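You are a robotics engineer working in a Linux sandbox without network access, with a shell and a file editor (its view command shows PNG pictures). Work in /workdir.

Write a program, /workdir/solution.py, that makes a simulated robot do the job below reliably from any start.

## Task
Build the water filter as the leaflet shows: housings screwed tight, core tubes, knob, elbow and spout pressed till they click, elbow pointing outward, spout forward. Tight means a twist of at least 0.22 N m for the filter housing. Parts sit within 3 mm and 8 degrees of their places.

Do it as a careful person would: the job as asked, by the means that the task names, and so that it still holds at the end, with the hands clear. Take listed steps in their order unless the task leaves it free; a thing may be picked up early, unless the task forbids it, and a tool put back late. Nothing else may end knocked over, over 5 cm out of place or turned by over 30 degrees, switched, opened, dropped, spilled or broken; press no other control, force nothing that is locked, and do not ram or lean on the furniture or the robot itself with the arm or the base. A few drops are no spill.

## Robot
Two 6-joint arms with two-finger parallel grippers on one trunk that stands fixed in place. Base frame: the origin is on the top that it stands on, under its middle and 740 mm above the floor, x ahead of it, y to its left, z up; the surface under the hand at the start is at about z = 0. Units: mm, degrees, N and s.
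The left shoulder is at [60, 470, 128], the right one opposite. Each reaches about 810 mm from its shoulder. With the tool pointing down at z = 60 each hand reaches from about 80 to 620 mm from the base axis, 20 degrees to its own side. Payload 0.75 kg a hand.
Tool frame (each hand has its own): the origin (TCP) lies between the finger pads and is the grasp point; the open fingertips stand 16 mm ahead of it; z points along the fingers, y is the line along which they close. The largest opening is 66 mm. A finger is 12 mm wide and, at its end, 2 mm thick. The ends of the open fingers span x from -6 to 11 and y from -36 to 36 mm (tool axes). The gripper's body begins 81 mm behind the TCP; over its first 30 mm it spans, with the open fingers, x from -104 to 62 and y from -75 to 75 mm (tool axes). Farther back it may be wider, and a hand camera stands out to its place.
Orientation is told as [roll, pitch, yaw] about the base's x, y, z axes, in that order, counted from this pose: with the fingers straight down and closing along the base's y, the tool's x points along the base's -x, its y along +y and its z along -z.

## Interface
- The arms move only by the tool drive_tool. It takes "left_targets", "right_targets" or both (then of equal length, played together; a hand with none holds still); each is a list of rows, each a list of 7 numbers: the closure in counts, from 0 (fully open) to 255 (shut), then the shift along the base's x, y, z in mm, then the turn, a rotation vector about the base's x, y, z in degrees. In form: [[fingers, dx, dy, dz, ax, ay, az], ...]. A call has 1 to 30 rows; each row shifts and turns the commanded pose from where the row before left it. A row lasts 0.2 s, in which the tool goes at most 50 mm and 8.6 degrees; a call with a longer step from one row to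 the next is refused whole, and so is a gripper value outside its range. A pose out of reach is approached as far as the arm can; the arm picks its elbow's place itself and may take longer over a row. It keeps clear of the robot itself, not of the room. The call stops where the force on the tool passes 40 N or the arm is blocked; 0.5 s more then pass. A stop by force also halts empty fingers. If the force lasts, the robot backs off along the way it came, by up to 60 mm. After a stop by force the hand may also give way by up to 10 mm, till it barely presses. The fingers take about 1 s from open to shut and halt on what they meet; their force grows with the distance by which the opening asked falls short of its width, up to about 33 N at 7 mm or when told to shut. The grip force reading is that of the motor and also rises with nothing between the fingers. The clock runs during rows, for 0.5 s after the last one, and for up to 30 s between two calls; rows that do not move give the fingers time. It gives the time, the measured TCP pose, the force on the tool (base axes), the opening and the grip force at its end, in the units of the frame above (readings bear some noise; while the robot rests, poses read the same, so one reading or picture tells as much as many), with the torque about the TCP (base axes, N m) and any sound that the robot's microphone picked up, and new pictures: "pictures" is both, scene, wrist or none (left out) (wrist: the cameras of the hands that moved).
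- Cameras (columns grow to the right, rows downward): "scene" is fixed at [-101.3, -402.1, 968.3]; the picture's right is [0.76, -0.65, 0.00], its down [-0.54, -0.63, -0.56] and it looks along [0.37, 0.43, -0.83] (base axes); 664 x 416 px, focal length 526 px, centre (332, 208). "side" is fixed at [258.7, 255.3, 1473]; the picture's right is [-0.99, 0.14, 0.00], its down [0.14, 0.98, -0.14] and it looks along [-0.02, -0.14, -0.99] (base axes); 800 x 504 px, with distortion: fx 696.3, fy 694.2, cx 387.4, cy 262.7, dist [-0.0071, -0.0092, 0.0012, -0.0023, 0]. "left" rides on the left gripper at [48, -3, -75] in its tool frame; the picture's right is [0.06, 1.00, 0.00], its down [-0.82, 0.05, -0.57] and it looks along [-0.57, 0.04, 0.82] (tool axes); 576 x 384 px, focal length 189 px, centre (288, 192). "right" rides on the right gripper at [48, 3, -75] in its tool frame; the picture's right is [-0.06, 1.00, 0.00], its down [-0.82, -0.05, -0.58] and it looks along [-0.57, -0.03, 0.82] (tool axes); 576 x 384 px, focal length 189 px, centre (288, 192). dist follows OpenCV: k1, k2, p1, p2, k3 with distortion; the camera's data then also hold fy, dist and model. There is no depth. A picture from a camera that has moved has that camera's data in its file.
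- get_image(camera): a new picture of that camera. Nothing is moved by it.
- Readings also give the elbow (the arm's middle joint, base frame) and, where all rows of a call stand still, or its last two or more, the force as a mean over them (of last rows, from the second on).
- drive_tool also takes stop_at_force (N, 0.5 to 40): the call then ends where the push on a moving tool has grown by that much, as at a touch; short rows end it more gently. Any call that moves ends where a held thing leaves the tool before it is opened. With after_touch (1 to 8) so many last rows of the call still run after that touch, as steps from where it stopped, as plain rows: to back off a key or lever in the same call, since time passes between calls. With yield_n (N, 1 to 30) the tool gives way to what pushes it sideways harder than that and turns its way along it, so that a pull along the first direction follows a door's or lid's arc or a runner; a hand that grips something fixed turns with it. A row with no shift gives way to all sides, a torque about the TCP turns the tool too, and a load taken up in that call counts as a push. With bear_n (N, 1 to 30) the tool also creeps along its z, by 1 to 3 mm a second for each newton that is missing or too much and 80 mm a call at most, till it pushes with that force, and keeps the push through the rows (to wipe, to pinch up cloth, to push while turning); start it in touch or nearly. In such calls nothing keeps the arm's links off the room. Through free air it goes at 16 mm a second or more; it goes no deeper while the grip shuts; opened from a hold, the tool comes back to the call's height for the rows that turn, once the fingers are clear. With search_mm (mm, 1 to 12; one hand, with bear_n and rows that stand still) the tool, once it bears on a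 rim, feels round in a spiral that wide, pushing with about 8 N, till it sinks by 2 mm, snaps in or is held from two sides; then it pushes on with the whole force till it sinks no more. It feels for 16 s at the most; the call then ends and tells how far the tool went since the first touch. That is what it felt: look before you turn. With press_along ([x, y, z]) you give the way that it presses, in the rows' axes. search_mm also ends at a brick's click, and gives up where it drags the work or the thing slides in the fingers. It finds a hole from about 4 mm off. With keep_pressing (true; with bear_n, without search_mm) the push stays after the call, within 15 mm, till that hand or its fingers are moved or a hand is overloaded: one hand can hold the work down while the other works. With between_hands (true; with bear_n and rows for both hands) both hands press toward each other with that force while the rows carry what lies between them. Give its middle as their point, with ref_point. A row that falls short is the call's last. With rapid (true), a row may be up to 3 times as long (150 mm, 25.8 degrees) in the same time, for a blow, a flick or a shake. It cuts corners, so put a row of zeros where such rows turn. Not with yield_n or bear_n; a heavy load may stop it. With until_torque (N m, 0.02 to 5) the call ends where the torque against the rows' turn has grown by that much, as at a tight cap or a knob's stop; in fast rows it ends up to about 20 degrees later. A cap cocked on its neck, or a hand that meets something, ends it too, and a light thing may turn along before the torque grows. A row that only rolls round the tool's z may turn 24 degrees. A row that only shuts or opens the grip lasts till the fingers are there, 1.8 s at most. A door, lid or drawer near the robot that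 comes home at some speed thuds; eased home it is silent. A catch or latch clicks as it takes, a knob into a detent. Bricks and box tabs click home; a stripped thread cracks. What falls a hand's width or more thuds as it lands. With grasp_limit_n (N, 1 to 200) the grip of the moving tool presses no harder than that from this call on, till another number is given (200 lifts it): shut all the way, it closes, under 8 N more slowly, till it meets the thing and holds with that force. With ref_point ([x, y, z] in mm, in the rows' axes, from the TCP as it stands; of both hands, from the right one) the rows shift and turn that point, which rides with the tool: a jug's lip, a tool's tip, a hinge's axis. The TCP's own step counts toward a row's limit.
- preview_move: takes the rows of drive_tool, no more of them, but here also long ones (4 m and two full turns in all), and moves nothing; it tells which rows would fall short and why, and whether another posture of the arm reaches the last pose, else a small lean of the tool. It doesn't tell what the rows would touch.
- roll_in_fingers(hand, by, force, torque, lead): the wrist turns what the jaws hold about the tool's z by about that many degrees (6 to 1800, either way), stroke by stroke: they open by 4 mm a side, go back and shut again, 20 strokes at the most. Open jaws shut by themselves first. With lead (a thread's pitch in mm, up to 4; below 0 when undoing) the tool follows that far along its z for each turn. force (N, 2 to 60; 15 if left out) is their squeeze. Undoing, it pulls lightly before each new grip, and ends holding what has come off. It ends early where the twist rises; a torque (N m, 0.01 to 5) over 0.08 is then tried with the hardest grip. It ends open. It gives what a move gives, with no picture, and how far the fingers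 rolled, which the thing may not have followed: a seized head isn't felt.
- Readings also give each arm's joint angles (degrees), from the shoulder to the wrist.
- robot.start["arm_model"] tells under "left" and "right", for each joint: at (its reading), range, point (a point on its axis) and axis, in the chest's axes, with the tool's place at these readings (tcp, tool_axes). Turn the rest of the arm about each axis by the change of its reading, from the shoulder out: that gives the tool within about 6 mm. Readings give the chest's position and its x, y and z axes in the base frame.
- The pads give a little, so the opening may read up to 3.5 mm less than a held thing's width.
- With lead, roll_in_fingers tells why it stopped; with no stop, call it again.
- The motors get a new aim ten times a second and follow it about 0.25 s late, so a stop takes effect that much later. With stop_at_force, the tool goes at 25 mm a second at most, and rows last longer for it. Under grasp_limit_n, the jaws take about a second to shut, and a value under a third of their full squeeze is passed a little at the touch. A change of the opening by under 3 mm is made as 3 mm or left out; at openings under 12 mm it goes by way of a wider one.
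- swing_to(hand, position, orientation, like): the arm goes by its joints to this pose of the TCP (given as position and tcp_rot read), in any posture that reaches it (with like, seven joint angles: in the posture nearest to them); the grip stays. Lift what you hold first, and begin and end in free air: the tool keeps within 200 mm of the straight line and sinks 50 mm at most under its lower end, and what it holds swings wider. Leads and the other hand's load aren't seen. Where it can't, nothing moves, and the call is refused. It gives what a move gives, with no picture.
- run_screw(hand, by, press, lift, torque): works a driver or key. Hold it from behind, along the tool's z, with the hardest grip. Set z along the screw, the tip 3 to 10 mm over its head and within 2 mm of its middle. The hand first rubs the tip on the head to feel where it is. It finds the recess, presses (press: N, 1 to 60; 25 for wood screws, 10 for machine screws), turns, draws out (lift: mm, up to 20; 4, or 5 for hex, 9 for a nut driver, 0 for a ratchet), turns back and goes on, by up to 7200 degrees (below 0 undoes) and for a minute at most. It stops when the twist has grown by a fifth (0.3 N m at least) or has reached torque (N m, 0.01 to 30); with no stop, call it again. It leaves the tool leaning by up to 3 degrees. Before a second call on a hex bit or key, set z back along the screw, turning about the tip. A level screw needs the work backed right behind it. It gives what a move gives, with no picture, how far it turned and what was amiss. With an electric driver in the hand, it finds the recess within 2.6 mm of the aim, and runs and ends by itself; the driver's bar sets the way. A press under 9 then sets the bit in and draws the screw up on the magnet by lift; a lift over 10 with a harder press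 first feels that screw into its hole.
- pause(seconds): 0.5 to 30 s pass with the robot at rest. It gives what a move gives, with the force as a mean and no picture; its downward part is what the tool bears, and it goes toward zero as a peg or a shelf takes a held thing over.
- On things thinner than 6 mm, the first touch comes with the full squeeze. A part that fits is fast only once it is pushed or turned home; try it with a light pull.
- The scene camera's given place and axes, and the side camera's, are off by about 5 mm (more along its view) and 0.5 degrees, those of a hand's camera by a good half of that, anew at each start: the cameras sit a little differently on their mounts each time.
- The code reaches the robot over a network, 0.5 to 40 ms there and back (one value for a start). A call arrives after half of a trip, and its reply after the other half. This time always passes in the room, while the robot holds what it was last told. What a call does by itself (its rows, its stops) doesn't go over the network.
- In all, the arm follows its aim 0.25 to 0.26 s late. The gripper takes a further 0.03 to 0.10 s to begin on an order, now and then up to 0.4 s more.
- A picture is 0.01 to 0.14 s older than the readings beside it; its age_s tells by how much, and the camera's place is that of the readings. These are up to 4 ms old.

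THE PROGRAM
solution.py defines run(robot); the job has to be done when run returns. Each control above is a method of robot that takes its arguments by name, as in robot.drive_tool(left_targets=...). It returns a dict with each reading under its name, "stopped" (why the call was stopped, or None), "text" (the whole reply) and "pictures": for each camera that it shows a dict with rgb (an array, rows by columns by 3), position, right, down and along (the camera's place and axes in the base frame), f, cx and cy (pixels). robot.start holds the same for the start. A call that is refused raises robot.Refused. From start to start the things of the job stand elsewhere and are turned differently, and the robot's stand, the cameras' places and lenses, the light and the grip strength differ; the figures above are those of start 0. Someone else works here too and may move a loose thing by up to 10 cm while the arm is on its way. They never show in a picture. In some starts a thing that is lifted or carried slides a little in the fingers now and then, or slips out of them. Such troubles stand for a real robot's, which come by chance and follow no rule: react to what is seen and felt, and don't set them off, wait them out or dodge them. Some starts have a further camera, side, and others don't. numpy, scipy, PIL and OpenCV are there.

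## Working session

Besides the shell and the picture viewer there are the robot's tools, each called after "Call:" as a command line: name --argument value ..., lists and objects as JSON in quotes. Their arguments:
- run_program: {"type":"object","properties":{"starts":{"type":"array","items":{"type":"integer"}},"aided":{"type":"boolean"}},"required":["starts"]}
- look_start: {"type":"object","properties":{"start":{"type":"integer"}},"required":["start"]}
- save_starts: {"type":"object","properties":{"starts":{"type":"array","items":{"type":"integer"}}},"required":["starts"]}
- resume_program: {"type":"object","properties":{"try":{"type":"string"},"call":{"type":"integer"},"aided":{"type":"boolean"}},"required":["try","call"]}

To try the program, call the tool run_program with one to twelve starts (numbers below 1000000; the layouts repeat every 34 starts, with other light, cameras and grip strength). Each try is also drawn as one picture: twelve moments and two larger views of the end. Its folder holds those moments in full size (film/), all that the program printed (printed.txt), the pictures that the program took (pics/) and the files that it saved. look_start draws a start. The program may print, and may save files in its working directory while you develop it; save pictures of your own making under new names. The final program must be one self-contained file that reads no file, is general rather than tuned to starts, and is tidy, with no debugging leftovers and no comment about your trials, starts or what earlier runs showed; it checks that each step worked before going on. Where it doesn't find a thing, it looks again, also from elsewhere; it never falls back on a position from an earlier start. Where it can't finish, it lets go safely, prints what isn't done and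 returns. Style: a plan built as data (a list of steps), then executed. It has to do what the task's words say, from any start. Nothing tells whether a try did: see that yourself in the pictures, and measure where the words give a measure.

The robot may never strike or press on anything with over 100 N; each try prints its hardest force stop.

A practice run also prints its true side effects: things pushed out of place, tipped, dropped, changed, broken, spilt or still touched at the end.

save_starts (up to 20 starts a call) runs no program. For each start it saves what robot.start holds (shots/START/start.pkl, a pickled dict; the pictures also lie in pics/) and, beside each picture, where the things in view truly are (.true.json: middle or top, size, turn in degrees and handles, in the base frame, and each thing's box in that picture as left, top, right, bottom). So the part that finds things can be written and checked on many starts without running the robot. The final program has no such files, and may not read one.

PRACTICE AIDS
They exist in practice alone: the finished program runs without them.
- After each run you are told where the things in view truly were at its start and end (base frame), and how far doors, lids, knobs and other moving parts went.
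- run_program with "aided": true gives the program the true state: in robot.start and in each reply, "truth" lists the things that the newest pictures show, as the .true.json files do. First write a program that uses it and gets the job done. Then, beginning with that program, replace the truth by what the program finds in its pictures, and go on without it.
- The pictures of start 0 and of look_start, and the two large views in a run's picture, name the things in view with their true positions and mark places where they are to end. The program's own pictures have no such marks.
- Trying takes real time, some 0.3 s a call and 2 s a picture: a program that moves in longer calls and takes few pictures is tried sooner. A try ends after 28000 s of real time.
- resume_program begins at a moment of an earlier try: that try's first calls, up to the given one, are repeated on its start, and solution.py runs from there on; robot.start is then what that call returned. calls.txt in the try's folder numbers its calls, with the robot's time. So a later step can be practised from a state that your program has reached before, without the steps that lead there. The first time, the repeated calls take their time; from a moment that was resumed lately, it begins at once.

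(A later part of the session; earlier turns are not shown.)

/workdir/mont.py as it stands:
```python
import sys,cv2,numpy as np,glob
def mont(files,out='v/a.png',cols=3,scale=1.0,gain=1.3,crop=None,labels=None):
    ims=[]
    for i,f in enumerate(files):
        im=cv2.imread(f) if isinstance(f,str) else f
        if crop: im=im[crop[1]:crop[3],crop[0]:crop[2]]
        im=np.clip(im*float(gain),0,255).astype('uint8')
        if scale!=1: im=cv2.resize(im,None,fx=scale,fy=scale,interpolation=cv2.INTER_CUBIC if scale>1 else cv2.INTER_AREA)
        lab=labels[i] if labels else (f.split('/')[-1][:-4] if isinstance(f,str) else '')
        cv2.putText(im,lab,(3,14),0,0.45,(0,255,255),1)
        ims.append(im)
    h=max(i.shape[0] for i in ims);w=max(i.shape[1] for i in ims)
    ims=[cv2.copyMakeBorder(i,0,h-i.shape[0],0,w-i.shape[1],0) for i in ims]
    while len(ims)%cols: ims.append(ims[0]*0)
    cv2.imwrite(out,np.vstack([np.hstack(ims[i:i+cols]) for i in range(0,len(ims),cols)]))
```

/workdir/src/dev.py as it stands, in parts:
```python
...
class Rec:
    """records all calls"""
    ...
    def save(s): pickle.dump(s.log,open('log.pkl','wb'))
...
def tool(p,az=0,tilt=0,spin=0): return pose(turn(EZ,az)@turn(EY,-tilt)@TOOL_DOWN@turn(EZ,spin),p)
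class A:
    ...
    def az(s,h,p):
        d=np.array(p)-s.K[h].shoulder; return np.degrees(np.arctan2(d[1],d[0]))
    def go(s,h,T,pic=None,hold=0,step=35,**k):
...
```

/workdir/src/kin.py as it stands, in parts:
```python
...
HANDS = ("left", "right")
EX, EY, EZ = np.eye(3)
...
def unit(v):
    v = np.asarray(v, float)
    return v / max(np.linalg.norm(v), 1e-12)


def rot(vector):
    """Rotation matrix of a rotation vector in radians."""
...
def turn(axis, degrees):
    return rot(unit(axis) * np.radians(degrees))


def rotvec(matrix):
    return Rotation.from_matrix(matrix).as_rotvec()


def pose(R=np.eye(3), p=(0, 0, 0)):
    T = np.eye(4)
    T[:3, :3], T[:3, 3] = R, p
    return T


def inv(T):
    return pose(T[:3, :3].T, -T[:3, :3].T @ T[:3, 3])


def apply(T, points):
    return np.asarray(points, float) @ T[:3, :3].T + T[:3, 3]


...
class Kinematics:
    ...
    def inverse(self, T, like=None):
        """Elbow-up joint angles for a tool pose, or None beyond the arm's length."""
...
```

View /workdir/v/a.png

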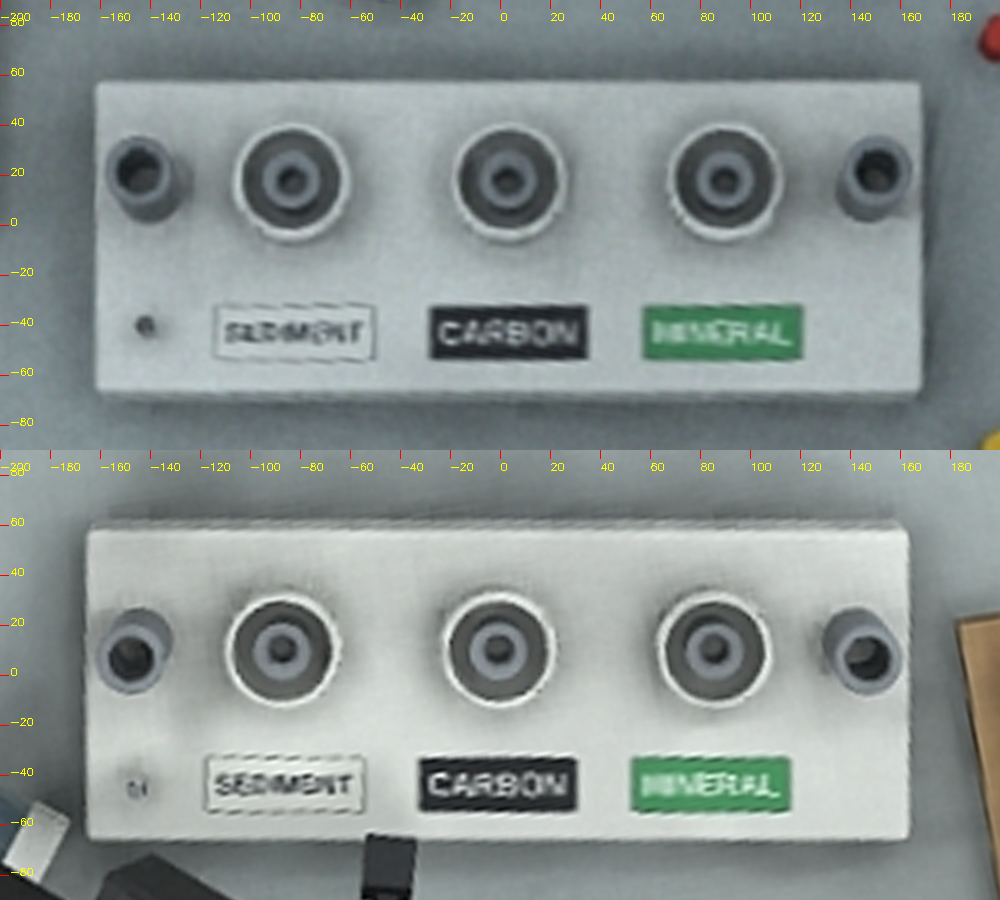

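```bash
cd /workdir; cat > src/shapes.py <<'E'


# ---------------------------------------------------------------- solids and bodies

class Tube:
    """A cylinder along its frame's z, hollow if bore > 0. Colours are relative to the table's."""

    def __init__(self, radius, z0, z1, colour, bore=0.0, frame=np.eye(4), inside=None, side=None, edges=True):
        self.radius, self.z0, self.z1, self.bore, self.frame, self.edges = radius, z0, z1, bore, frame, edges
        self.colour = np.array(colour, float)
        self.side = self.colour if side is None else np.array(side, float)
        self.inside = 0.3 * self.colour if inside is None else np.array(inside, float)
        self.centre = apply(frame, (0, 0, (z0 + z1) / 2))
        self.reach = np.hypot(radius, (z1 - z0) / 2)
        self.back = inv(frame)

    def cast(self, o, d):
        """Distance, colour and normal where each ray first meets the solid."""
        n = len(d)
        best, colour, normal = np.full(n, np.inf), np.zeros((n, 3)), np.zeros((n, 3))
        a = d[:, 0] ** 2 + d[:, 1] ** 2 + 1e-12
        b = o[0] * d[:, 0] + o[1] * d[:, 1]
        for r, way, tint in ((self.radius, -1, self.side), (self.bore, 1, self.inside)):
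            if r > 0:
                root = b * b - a * (o[0] ** 2 + o[1] ** 2 - r * r)
                t = (-b + way * np.sqrt(np.maximum(root, 0))) / a
                z = o[2] + t * d[:, 2]
                hit = (root > 0) & (t > 0) & (z >= self.z0) & (z <= self.z1) & (t < best)
                best[hit], colour[hit] = t[hit], tint
                normal[hit, :2] = -way * (o[:2] + t[hit, None] * d[hit, :2]) / r
        if not self.z0 <= o[2] <= self.z1:
            z, up = (self.z1, 1) if o[2] > self.z1 else (self.z0, -1)
            t = (z - o[2]) / np.where(np.abs(d[:, 2]) < 1e-9, 1e-9, d[:, 2])
            r = np.hypot(o[0] + t * d[:, 0], o[1] + t * d[:, 1])
            hit = (t > 0) & (r <= self.radius) & (r >= self.bore) & (t < best)
            best[hit], colour[hit], normal[hit] = t[hit], self.colour, (0, 0, up)
        return best, colour, normal

    def outline(self, eye, step):
        """Points on the solid's possible edges as seen from eye, with the edges' directions."""
        points, ways = [], []
        for r in (self.radius, self.bore):
            if r > 0:
                a = np.linspace(0, 2 * np.pi, int(np.clip(2 * np.pi * r / step, 10, 90)), endpoint=False)
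                for z in (self.z0, self.z1):
                    points.append(np.c_[r * np.cos(a), r * np.sin(a), np.full(len(a), z)])
                    ways.append(np.c_[-np.sin(a), np.cos(a), 0 * a])
        far, count = np.hypot(eye[0], eye[1]), int(min((self.z1 - self.z0) / step, 50))
        if far > self.radius and count:
            z = self.z0 + (np.arange(count) + 0.5) / count * (self.z1 - self.z0)
            for way in (-1, 1):
                a = np.arctan2(eye[1], eye[0]) + way * np.arccos(self.radius / far)
                points.append(np.c_[np.full(count, self.radius * np.cos(a)), np.full(count, self.radius * np.sin(a)), z])
                ways.append(np.tile(EZ, (count, 1)))
        return np.vstack(points), np.vstack(ways)

    def gap(self, p):
        """Distance of points from the solid, taken as filled; below zero inside."""
        out = np.c_[np.hypot(p[:, 0], p[:, 1]) - self.radius, np.maximum(self.z0 - p[:, 2], p[:, 2] - self.z1)]
        return np.linalg.norm(np.maximum(out, 0), axis=1) + np.minimum(out.max(1), 0)


class Box:
    """A block between two corners of its frame."""

    def __init__(self, low, high, colour, frame=np.eye(4), edges=True):
        self.low, self.high, self.colour = np.array(low, float), np.array(high, float), np.array(colour, float)
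        self.frame, self.back, self.edges = frame, inv(frame), edges
        self.centre = apply(frame, (self.low + self.high) / 2)
        self.reach = np.linalg.norm(self.high - self.low) / 2

    def cast(self, o, d):
        d = np.where(np.abs(d) < 1e-9, 1e-9, d)
        a, b = (self.low - o) / d, (self.high - o) / d
        near = np.minimum(a, b)
        t, face = near.max(1), near.argmax(1)
        t = np.where((t > 0) & (t <= np.maximum(a, b).min(1)), t, np.inf)
        return t, np.tile(self.colour, (len(d), 1)), -np.eye(3)[face] * np.sign(d)

    def outline(self, eye, step):
        points, ways = [], []
        for axis in range(3):
            count = int(min((self.high[axis] - self.low[axis]) / step, 60))
            for first in (self.low, self.high):
                for second in (self.low, self.high):
                    p = np.tile(first, (count, 1))
                    p[:, axis - 1] = second[axis - 1]
                    p[:, axis] = np.linspace(self.low[axis], self.high[axis], 2 * count + 1)[1::2]
                    points.append(p)
                    ways.append(np.tile(np.eye(3)[axis], (count, 1)))
        return np.vstack(points), np.vstack(ways)

    def gap(self, p):
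        out = np.maximum(self.low - p, p - self.high)
        return np.linalg.norm(np.maximum(out, 0), axis=1) + np.minimum(out.max(1), 0)


def rod(a, b, radius, colour):
    """A solid cylinder from a to b."""
    z = unit(np.subtract(b, a))
    x = unit(np.cross(EY if abs(z[1]) < 0.9 else EX, z))
    return Tube(radius, 0, np.linalg.norm(np.subtract(b, a)), colour, frame=pose(np.c_[x, np.cross(z, x), z], a))


def at(x, y, z=0.0):
    return pose(p=(x, y, z))


class Body:
    """A rigid thing made of solids, with its pose T in the robot's base frame."""

    def __init__(self, kind, solids, T=None):
        self.kind, self.solids, self.T = kind, solids, T
        self.centre = np.mean([s.centre for s in solids], axis=0)
        self.reach = max(np.linalg.norm(s.centre - self.centre) + s.reach for s in solids)

    def moved(self, T):
        other = copy.copy(self)
        other.T = T
        return other

    def outline(self, eye, step):
        """Edge points and directions in the body's frame, and the solid that each belongs to."""
        eye = apply(inv(self.T), eye)
        points, ways, owner = [], [], []
        for index, solid in enumerate(self.solids):
            if solid.edges:
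                near = apply(solid.back, eye)
                p, w = solid.outline(near, step * max(np.linalg.norm(eye - solid.centre), 40))
                points.append(apply(solid.frame, p))
                ways.append(w @ solid.frame[:3, :3].T)
                owner.append(np.full(len(p), index))
        return np.vstack(points), np.vstack(ways), np.concatenate(owner)

    def gap(self, points):
        local = apply(inv(self.T), points)
        return np.min([s.gap(apply(s.back, local)) for s in self.solids], axis=0)


def cast(bodies, eye, rays):
    """Distance, shaded colour and index of the body that each ray meets first; -1 is the table."""
    depth = np.where(rays[:, 2] < -1e-3, eye[2] / np.maximum(-rays[:, 2], 1e-3), 1e5)
    colour, who = np.ones((len(rays), 3)), np.full(len(rays), -1)

    def grazing(centre, reach, among):
        to = centre - eye
        along = rays[among] @ to
        return among[(to @ to - along ** 2 < reach ** 2) & (along > -reach)]

    for index, body in enumerate(bodies):
        near = grazing(apply(body.T, body.centre), body.reach, np.arange(len(rays)))
        for solid in body.solids if len(near) else ():
            some = grazing(apply(body.T, solid.centre), solid.reach, near)
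            if len(some):
                F = body.T @ solid.frame
                t, tint, normal = solid.cast((eye - F[:3, 3]) @ F[:3, :3], rays[some] @ F[:3, :3])
                hit = np.isfinite(t) & ((t < depth[some]) | (who[some] < 0))
                some = some[hit]
                depth[some], who[some] = t[hit], index
                colour[some] = tint[hit] * (0.64 + 0.36 * np.clip(normal[hit] @ F[2, :3], -0.4, 1))[:, None]
    return depth, colour, who
E
cat > src/view.py <<'E'


# ---------------------------------------------------------------- pictures and edge fitting

def camera_pose(picture):
    axes = np.array([picture["right"], picture["down"], picture["along"]], float).T
    return pose(Rotation.from_matrix(axes).as_matrix(), picture["position"])


class View:
    """A picture without distortion, scaled so that the table is (1, 1, 1), with its camera's pose T."""

    def __init__(self, picture, T=None, white=(1.0, 1.0, 1.0)):
        self.f, self.middle = float(picture["f"]), np.array([picture["cx"], picture["cy"]], float) - 0.5
        self.T = camera_pose(picture) if T is None else T
        rgb = np.ascontiguousarray(picture["rgb"])
        if picture.get("dist") is not None:
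            lens = np.array([[self.f, 0, self.middle[0]], [0, picture.get("fy", self.f), self.middle[1]], [0, 0, 1]])
            square = lens.copy()
            square[1, 1] = self.f
            rgb = cv2.undistort(rgb, lens, np.array(picture["dist"], float), None, square)
        self.image = cv2.GaussianBlur(rgb.astype(np.float32), (0, 0), 0.6) / np.array(white, np.float32)
        self.usable = np.zeros(rgb.shape[:2], np.uint8)
        self.usable[2:-2, 2:-2] = 1

    @property
    def eye(self):
        return self.T[:3, 3]

    def pixels(self, local):
        return self.middle + self.f * local[..., :2] / np.maximum(local[..., 2:], 1.0)

    def project(self, points):
        return self.pixels((np.asarray(points, float) - self.eye) @ self.T[:3, :3])

    def rays(self, pixels):
        d = np.c_[(pixels - self.middle) / self.f, np.ones(len(pixels))] @ self.T[:3, :3].T
        return d / np.linalg.norm(d, axis=1, keepdims=True)

    def on_plane(self, pixels, z):
        d = self.rays(np.atleast_2d(np.asarray(pixels, float)))
        return self.eye + d * ((z - self.eye[2]) / np.minimum(d[:, 2:], -1e-3))

    def sees(self, pixels):
        h, w = self.usable.shape
        u, v = np.rint(np.clip(pixels[..., 0], 0, w - 1)), np.rint(np.clip(pixels[..., 1], 0, h - 1))
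        return self.usable[v.astype(int), u.astype(int)] > 0

    def colours(self, pixels):
        flat = np.clip(pixels.reshape(-1, 2), -5, 5000).astype(np.float32)
        grid = np.zeros((-(-max(len(flat), 1) // 1024) * 1024, 2), np.float32)
        grid[:len(flat)] = flat
        out = cv2.remap(self.image, grid.reshape(-1, 1024, 2), None, cv2.INTER_LINEAR, borderMode=cv2.BORDER_REPLICATE)
        return out.reshape(-1, 3)[:len(flat)].reshape(*pixels.shape[:-1], 3)


class Edges:
    """The edges of one body that a view should show, with the change of colour expected across each."""

    def __init__(self, view, body, others=(), spacing=2.5):
        self.view, self.body = view, body
        points, ways, owner = body.outline(view.eye, spacing / view.f)
        world = apply(body.T, points)
        pixels = view.project(world)
        along = view.project(world + 0.2 * ways @ body.T[:3, :3].T) - pixels
        keep = view.sees(pixels) & ((world - view.eye) @ view.T[:3, 2] > 15) & (np.abs(along).sum(1) > 1e-4)
        points, owner, world, pixels, along = points[keep], owner[keep], world[keep], pixels[keep], along[keep]
        normal = np.c_[-along[:, 1], along[:, 0]] / np.linalg.norm(along, axis=1, keepdims=True)
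        n, scene = len(points), [body, *others]
        offsets = np.array([-0.1, 0.1, -1.3, 1.3])[:, None, None]
        depth, colour, who = cast(scene, view.eye, view.rays((pixels + offsets * normal).reshape(-1, 2)))
        depth, colour, who = depth.reshape(4, n), colour.reshape(4, n, 3), who.reshape(4, n)
        far = np.linalg.norm(world - view.eye, axis=1)
        radius = np.array([getattr(s, "radius", 0.0) for s in body.solids])[owner]
        slack = 1.0 + 0.004 * far + 1.3 * np.sqrt(0.2 * radius * far / view.f)
        mine = ((np.abs(depth[:2] - far) < slack) & (who[:2] == 0)).any(0) & (depth[:2].min(0) > far - slack)
        fine, change = colour[1] - colour[0], colour[3] - colour[2]
        size = np.linalg.norm(change, axis=1)
        keep = mine & (size > 0.17) & (np.sum(fine * change, axis=1) > 0.4 * size ** 2)
        self.points, self.normal, self.owner, self.size = points[keep], normal[keep], owner[keep], size[keep]
        self.change = change[keep] / size[keep, None]
        self.unknown = np.array([s.colour is CHROME or np.array_equal(s.colour, CHROME) for s in body.solids])[self.owner]
        self.found, self.weight = pixels[keep], np.zeros(keep.sum())

    def __len__(self):
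        return len(self.points)

    def strength(self, pixels):
        """How well the picture shows the expected step at these pixels (edges on the last axis but one)."""
        step = self.view.colours(pixels + self.normal) - self.view.colours(pixels - self.normal)
        signed = np.sum(step * self.change, axis=-1)
        stray = np.linalg.norm(step - signed[..., None] * self.change, axis=-1)
        signed = np.where(self.unknown, np.abs(signed), signed) - 0.5 * stray
        return signed / (0.1 + 0.3 * self.size) * self.view.sees(pixels)

    def support(self, poses):
        """Share of the edges that the picture shows, for each of several poses of the body."""
        if not len(self):
            return np.zeros(len(poses))
        poses = inv(self.view.T) @ np.asarray(poses)
        local = self.points @ poses[:, :3, :3].transpose(0, 2, 1) + poses[:, None, :3, 3]
        return np.clip(self.strength(self.view.pixels(local)), -0.3, 1).mean(1)

    def match(self, T, width):
        """Look across each edge for its place in the picture, with the body at T."""
        if not len(self):
            return
        pixels = self.view.project(apply(T, self.points))
        shifts = np.arange(-width - 0.5, width + 0.75, 0.5)
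        profile = self.strength(pixels + shifts[:, None, None] * self.normal)
        peak = (profile[1:-1] >= profile[:-2]) & (profile[1:-1] > profile[2:])
        worth = np.minimum(profile[1:-1], 2.0) * peak * np.exp(-0.5 * (shifts[1:-1, None] / width) ** 2)
        k, i = worth.argmax(0) + 1, np.arange(len(self))
        a, b, c = profile[k - 1, i], profile[k, i], profile[k + 1, i]
        shift = shifts[k] + 0.25 * np.clip((a - c) / np.minimum(a - 2 * b + c, -1e-6), -1, 1)
        self.found = pixels + shift[:, None] * self.normal
        self.weight = np.clip((b - 0.15) / 0.6, 0, 1) * (worth.max(0) > 0)

    def misses(self, T, camera=None):
        """Pixel distance of each matched edge from the model's, with the body at T."""
        relative = inv(self.view.T if camera is None else camera) @ T
        return np.sum((self.view.pixels(apply(relative, self.points)) - self.found) * self.normal, axis=1)

    def agreement(self, T):
        return float(np.sum(np.minimum(2 * self.weight, 1) * (np.abs(self.misses(T)) < 1.0)))


def solve(misses, weights, x, prior, scale, rounds=3):
    """Robust Gauss-Newton: make misses(x) small, with x known to within prior of zero."""
    x, known = np.array(x, float), np.diag(1.0 / np.asarray(prior, float) ** 2)
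    steps = np.diag(np.minimum(np.asarray(prior, float), 1.0) * 1e-3)
    r = misses(x)
    J = np.array([(misses(x + s) - r) / s.sum() for s in steps]).T
    for _ in range(rounds):
        w = weights / (1 + (r / scale) ** 2) ** 2
        information = (J.T * w) @ J + known
        change = -np.linalg.solve(information, J.T @ (w * r) + known @ x)
        x, r = x + change, r + J @ change
    return x, information


def nudged(T, x, about=(0, 0, 0)):
    """T shifted by x[:3] (mm) and turned by x[3:] (degrees, base axes) about one of its own points."""
    R, point = rot(np.radians(x[3:])), apply(T, about)
    return pose(R @ T[:3, :3], R @ (T[:3, 3] - point) + point + x[:3])


def fit(views, body, others, prior, begin=None, widths=(4, 2.5, 1.5, 1.5), place=None):
    """Refine a body's pose on the edges in the views. Returns the pose, and the count of edges that agree and in all."""
    place = place or (lambda x: nudged(body.T, x, body.centre))
    x = np.zeros(len(prior)) if begin is None else begin
    for turn_index, width in enumerate(widths):
        if turn_index != len(widths) - 1:
            sets = [e for e in (Edges(v, body.moved(place(x)), others) for v in views) if len(e)]
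        if not sets:
            return body.T, 0.0, 0
        for edges in sets:
            edges.match(place(x), width)
        x, _ = solve(lambda y: np.concatenate([e.misses(place(y)) for e in sets]),
                     np.concatenate([e.weight for e in sets]), x, prior, 0.6 * width, 4)
    return place(x), sum(e.agreement(place(x)) for e in sets), sum(len(e) for e in sets)
E
cat > src/dv.py <<'E'
import json,glob,sys,os
from mont import mont
np.set_printoptions(precision=2,suppress=True,linewidth=200)
def loadpic(f):
    d=json.load(open(f[:-4]+'.json')); d['rgb']=cv2.imread(f)[:,:,::-1]; return d
def draw(view,bodies,k=2,gain=150,crop=None,others=(),match=False):
    im=np.clip(cv2.resize(view.image[:,:,::-1],None,fx=k,fy=k,interpolation=cv2.INTER_CUBIC)*gain,0,255).astype('uint8')
    for b in bodies:
        e=Edges(view,b,[o for o in list(bodies)+list(others) if o is not b])
        uv=view.project(apply(b.T,e.points))
        e.match(b.T,1.5); ok=(e.weight>0.2)&(np.abs(e.misses(b.T))<1) if len(e) else []
        for p,o in zip(uv,ok):
            cv2.circle(im,(int((p[0]+.5)*k*8-4),int((p[1]+.5)*k*8-4)),5,(0,255,0) if o else (0,0,255),-1,cv2.LINE_AA,3)
    if crop: im=im[int(max(0,crop[1])*k):int(crop[3]*k),int(max(0,crop[0])*k):int(crop[2]*k)].copy()
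    return im
def render(view,bodies):
    h,w=view.usable.shape; U,V=np.meshgrid(np.arange(w),np.arange(h))
    d,c,who=cast(bodies,view.eye,view.rays(np.c_[U.ravel(),V.ravel()].astype(float)))
    return c.reshape(h,w,3),who.reshape(h,w)
E
cat > base0.py <<'E'
import copy,cv2
for f in('kin','dev','shapes','view','dv'): exec(open(f'src/{f}.py').read())
CHROME=np.array([1.01,1.02,1.03])
WHITE,GREY,DARK=(1.35,1.3,1.25),(.8,.8,.85),(.3,.3,.3)
G0=dict(h=22,hb=38,hs=38,rb=22.5,rbi=19.5,rs=11,rsi=5.5,xs=85,ys=17,xp=142,yp=17,rp=13,rpi=8.8,hp=58,lw=32,lh=11,ly=-40,lx=85,bx=165,by=62.5,px=142,py=-40,pr=3,ph=34)
def base(g):
    g=type('G',(),g);S=[Box((-g.bx,-g.by,0),(g.bx,g.by,g.h),WHITE)]
    for i in(-1,0,1):
        S+=[Tube(g.rb,g.h,g.hb,WHITE,g.rbi,at(i*g.xs,g.ys),inside=(.55,.55,.55)),Tube(g.rs,g.h,g.hs,GREY,g.rsi,at(i*g.xs,g.ys),side=(.45,.45,.45)),Tube(g.rbi,g.h,g.h+.2,(.35,.35,.35),0,at(i*g.xs,g.ys),edges=False)]
    for i in(-1,1): S+=[Tube(g.rp,g.h,g.hp,GREY,g.rpi,at(i*g.xp,g.yp))]
    S+=[Box((-g.lw,g.ly-g.lh,g.h),(g.lw,g.ly+g.lh,g.h+.1),(.3,.3,.32)),Box((g.lx-g.lw,g.ly-g.lh,g.h),(g.lx+g.lw,g.ly+g.lh,g.h+.1),(.3,.85,.45))]
    return S
def shift_search(view,body,others,R=30,step=2):
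    e=Edges(view,body,others,4)
    uv=view.project(apply(body.T,e.points))
    best=(-1,)
    for roll in (-6,-3,0,3,6):
        S=np.array([(a,b) for a in np.arange(-R,R+1,step) for b in np.arange(-R,R+1,step)])
        Ts=[view.T@pose(rot([-b/view.f,a/view.f,np.radians(roll)]))@inv(view.T)@body.T for a,b in S]
        s=e.support(Ts)
        if s.max()>best[0]: best=(s.max(),Ts[s.argmax()])
    return best
if __name__=='__main__':
    B=Body('base',base(G0),pose(turn(EZ,-90),(172,112,0)))
    ims=[];V=[]
    for n in '002_left 003_left 005_left 006_left 007_left 008_left 010_left 011_left 012_left 014_left 028_right 030_right 032_right 034_right 035_right'.split():
        p=loadpic(f'runs/005_start24/pics/{n}.png')
        v=View(p,white=(105,110,110) if 'left' in n else (95,115,122))
        v.usable[cv2.dilate(((v.image.mean(2)<.3)&(np.arange(384)[:,None]>145)).astype('uint8'),np.ones((5,5)))>0]=0
        s,T=shift_search(v,B,[])
        T,a,m=fit([v],B.moved(T),[],[20,20,20,8,8,8],widths=(6,5,4,3,2.5,2,1.5,1.5))
        C=B.T@inv(T)@v.T; print(n,round(s,2),int(a),m,C[:3,3]-v.T[:3,3],np.degrees(rotvec(C[:3,:3]@v.T[:3,:3].T)))
        v.T=C;V.append(v)
        ims.append(draw(v,[B],1.3,crop=(60,0,516,240)))
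    pickle.dump(V,open('V0.pkl','wb'))
    mont(ims,gain=1)
E
time python3 base0.py
```

```text
002_left 0.55 318 431 [ 1.2  -0.76 -5.39] [ 4.67 -6.42 -2.87]
003_left 0.2 255 451 [ 6.41  2.19 -6.22] [ 4.64 -5.49 -5.24]
005_left 0.18 323 531 [ 9.2  -1.61 -4.09] [ 4.72 -4.48 -5.01]
006_left 0.25 385 611 [ 5.2  -2.25 -3.78] [ 4.25 -6.13 -4.87]
007_left 0.26 340 518 [ 0.73 -2.5  -4.58] [ 3.21 -6.77 -4.65]
008_left 0.32 387 582 [-1.35 -5.88 -8.56] [ 2.11 -4.69 -5.68]
010_left 0.31 466 690 [ 3.23 -0.28 -3.79] [ 4.91 -4.97 -5.64]
011_left 0.28 448 628 [ 5.64 -5.77 -1.97] [ 3.21 -7.48 -5.3 ]
012_left 0.52 501 578 [ 4.63 -1.63 -3.45] [ 4.12 -7.34 -2.63]
014_left 0.27 224 357 [  5.43   1.53 -10.31] [ 4.4  -3.49 -3.18]
028_right 0.48 232 279 [ 4.16 -5.72 -6.96] [2.15 2.62 1.65]
030_right 0.33 134 222 [ 4.54 -2.17  0.43] [0.28 2.38 1.25]
032_right 0.39 256 343 [ 7.74 -3.08 -4.68] [1.16 3.13 1.78]
034_right 0.31 176 370 [-1.71 -1.3   0.77] [0.16 0.29 0.36]
035_right 0.43 378 512 [  4.06  -7.78 -14.65] [2.91 3.79 1.33]
real	0m5.074s
user	0m4.713s
sys	0m0.746s
```

View /workdir/v/a.png

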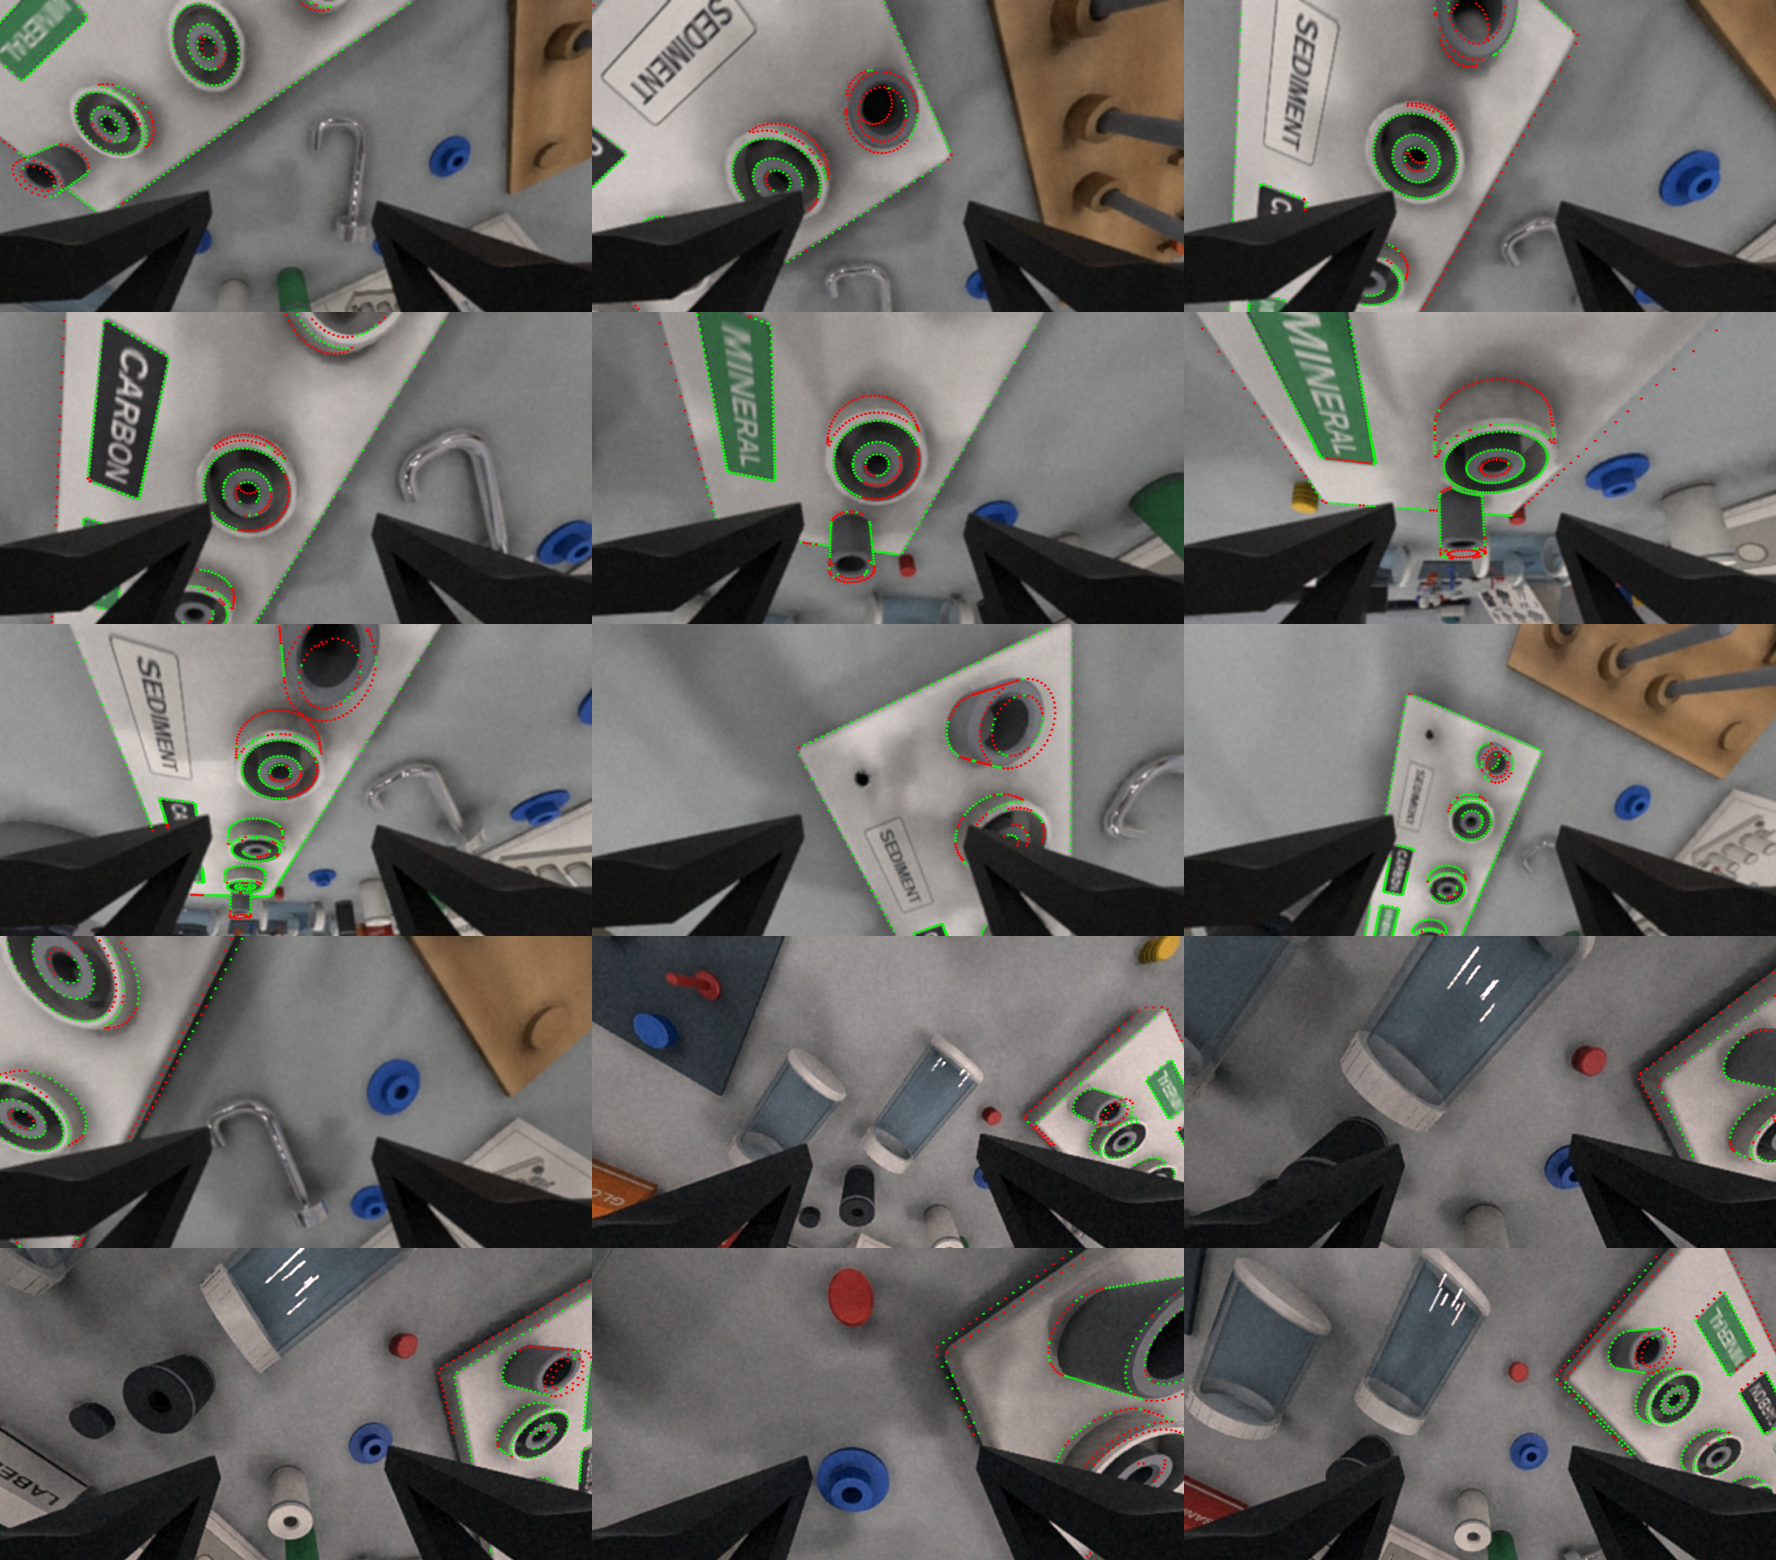

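```bash
cd /workdir; cat >> src/dv.py <<'E'
def remap_points(e,S0,S1):
    P=e.points.copy()
    for i in np.unique(e.owner):
        m=e.owner==i;a,b=S0[i],S1[i];p=apply(a.back,P[m])
        if isinstance(a,Box): p=b.low+(p-a.low)/(a.high-a.low)*(b.high-b.low)
        else:
            r=np.hypot(p[:,0],p[:,1]);outer=abs(r-a.radius)<1e-3
            p[:,:2]*=np.where(outer,b.radius,b.bore)[:,None]/r[:,None]
            p[:,2]=b.z0+(p[:,2]-a.z0)/(a.z1-a.z0)*(b.z1-b.z0)
        P[m]=apply(b.frame,p)
    return P
def geofit(make,G,free,obs,prior6,widths=(5,4,3,3,2,2,1.5,1.5),gs=3,others=lambda i:[]):
    """obs: list of [view, T]; refines G and the T's"""
    G=dict(G)
    for w in widths:
        S0=make(G);E=[Edges(v,Body('x',S0,T),others(i)) for i,(v,T) in enumerate(obs)]
        for e,(v,T) in zip(E,obs): e.match(T,w)
        n=len(free);N=sum(len(e) for e in E);J=np.zeros((N,n+6*len(obs)));r=np.zeros(N);o=0
        Sd=[make({**G,k:G[k]+.01}) for k in free];c=Body('x',S0).centre
        for i,(e,(v,T)) in enumerate(zip(E,obs)):
            s=slice(o,o+len(e));o+=len(e);r[s]=e.misses(T);P0=e.points
            for k in range(n):
                e.points=remap_points(e,S0,Sd[k]);J[s,k]=(e.misses(T)-r[s])/.01;e.points=P0
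            for k in range(6): J[s,n+6*i+k]=(e.misses(nudged(T,np.eye(6)[k]*.01,c))-r[s])/.01
        W=np.concatenate([e.weight for e in E]);x=np.zeros(J.shape[1]);K=np.diag(1/np.r_[[gs]*n,list(prior6)*len(obs)]**2.)
        for _ in range(5):
            rr=r+J@x;ww=W/(1+(rr/(.6*w))**2)**2;H=(J.T*ww)@J+K;x-=np.linalg.solve(H,J.T@(ww*rr)+K@x)
        for k,d in zip(free,x): G[k]+=d
        for i,ob in enumerate(obs): ob[1]=nudged(ob[1],x[n+6*i:n+6*i+6],c)
    sd=np.sqrt(np.diag(np.linalg.inv(H)))[:n]*.5
    print('rms',np.sqrt(np.sum(ww*rr**2)/ww.sum()).round(2),' '.join(f'{k}={G[k]:.2f}({s:.2f})' for k,s in zip(free,sd)))
    return G
E
cat > base1.py <<'E'
exec(open('base0.py').read().split("if __name__")[0])
V=pickle.load(open('V0.pkl','rb'))
T0=pose(turn(EZ,-90),(172,112,0))
G=dict(G0,h=28,hb=44,hs=44,foot=3)
def base(g):
    g=type('G',(),g);S=[Box((-g.bx,-g.by,g.foot),(g.bx,g.by,g.h),WHITE)]
    for i in(-1,0,1):
        S+=[Tube(g.rb,g.h,g.hb,WHITE,g.rbi,at(i*g.xs,g.ys),inside=(.55,.55,.55)),Tube(g.rs,g.h,g.hs,GREY,g.rsi,at(i*g.xs,g.ys),side=(.45,.45,.45)),Tube(g.rbi,g.h,g.h+.2,(.25,.25,.25),0,at(i*g.xs,g.ys),edges=False)]
    for i in(-1,1): S+=[Tube(g.rp,g.h,g.hp,GREY,g.rpi,at(i*g.xp,g.yp))]
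    S+=[Box((-g.lw,g.ly-g.lh,g.h),(g.lw,g.ly+g.lh,g.h+.1),(.3,.3,.32)),Box((g.lx-g.lw,g.ly-g.lh,g.h),(g.lx+g.lw,g.ly+g.lh,g.h+.1),(.3,.85,.45))]
    return S
obs=[[v,T0@at(0,0,-6)] for v in V]
free='h hb hs rb rbi rs rsi xs ys xp yp rp rpi lw lh ly lx by'.split()
G=geofit(base,G,free,obs,[10,10,10,3,3,3],widths=(6,5,5,4,4,3,3,2,2,2,1.5,1.5))
pickle.dump((G,obs),open('V1.pkl','wb'))
mont([draw(v,[Body('b',base(G),T)],1.6,crop=(130,0,576,200)) for v,T in [obs[i] for i in (1,3,5,6,7,9,11,13)]],gain=1,cols=2)
E
time python3 base1.py
```

```text
rms 0.28 h=28.99(0.05) hb=44.85(0.05) hs=44.96(0.05) rb=23.42(0.02) rbi=19.57(0.01) rs=11.20(0.02) rsi=5.20(0.04) xs=85.32(0.03) ys=17.68(0.03) xp=143.42(0.04) yp=17.74(0.04) rp=13.39(0.02) rpi=8.30(0.02) lw=31.72(0.03) lh=10.92(0.01) ly=-39.40(0.03) lx=85.43(0.06) by=61.14(0.03)
real	0m2.145s
user	0m3.657s
sys	0m0.100s
```

View /workdir/v/a.png

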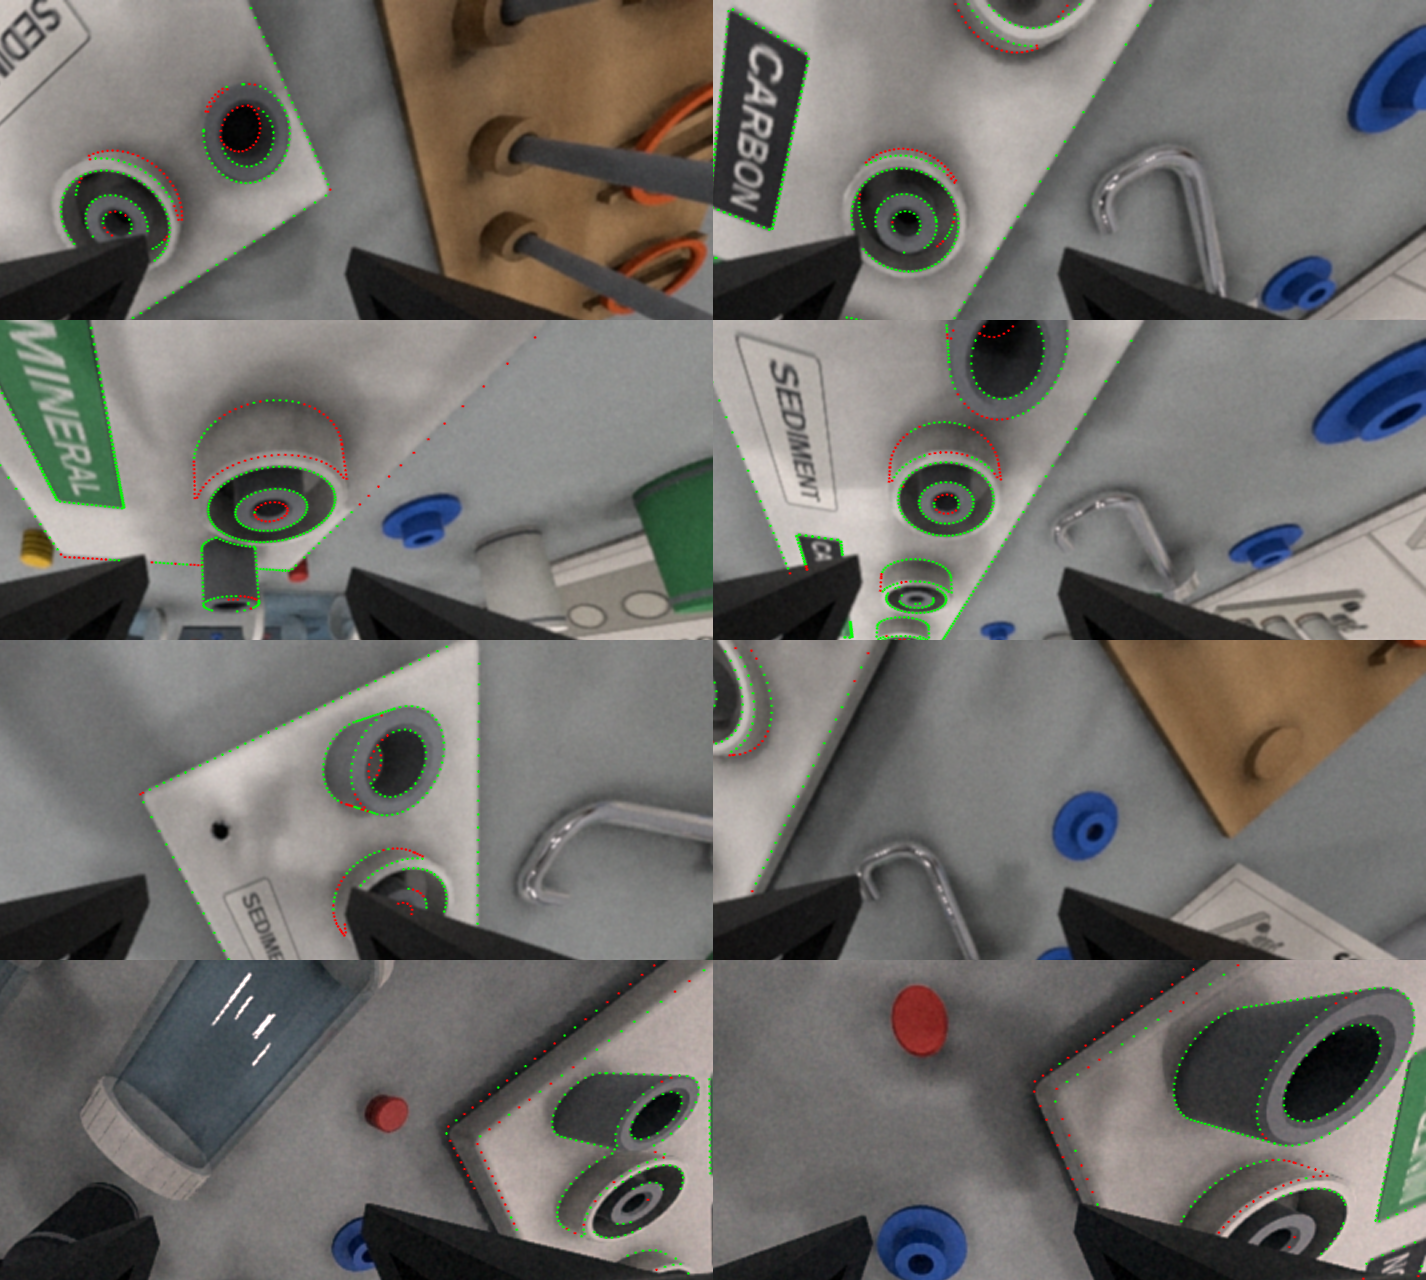

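```bash
cd /workdir; cat > e3.py <<'E'
def run(robot):
    robot=Rec(robot); a=A(robot); rng=np.random.default_rng(1)
    c=[t for t in robot.start['truth'] if t['name']=='filter base'][0]['centre']
    try:
        a.go('left',tool([300,470,250]));a.go('right',tool([300,-470,230]))
        robot.get_image(camera='scene');robot.get_image(camera='side')
        for h in HANDS:
            K=a.K[h];sg=1 if h=='left' else -1
            a.go(h,tool([300,sg*250,230],-sg*40))
            n=0
            while n<36:
                p=np.array([rng.uniform(170,400),c[1]+sg*rng.uniform(-120,260),rng.uniform(165,260)])
                T=tool(p,a.az(h,p)+rng.normal()*15,rng.uniform(-15,35),rng.normal()*45)
                q=K.inverse(T)
                if q is None or q[2]<25 or q[1]>66 or q[4]>122 or abs(q[5])>130: continue
                C=T@pose(np.array([[0,-.82,-.57],[1,0,0],[0,-.57,.82]]),(48,0,-75))
                l=apply(inv(C),c);u=188*l[:2]/l[2]
                if l[2]<0 or abs(u[0])>170 or not -130<u[1]<-20 or l[2]>380: continue
                if np.linalg.norm(rotvec(T[:3,:3]@a.T[h][:3,:3].T))>1.8: continue
                a.g[h]=[0,0,60,120,180,255][n%6] if n<12 else 0
                a.go(h,T,hold=3,pic='wrist');n+=1
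            a.go(h,tool([300,sg*250,230],-sg*40))
            a.go(h,tool([300,sg*470,230]))
    finally: robot.save()
E
cat src/kin.py src/dev.py e3.py > solution.py
```

```text
(no output)
```

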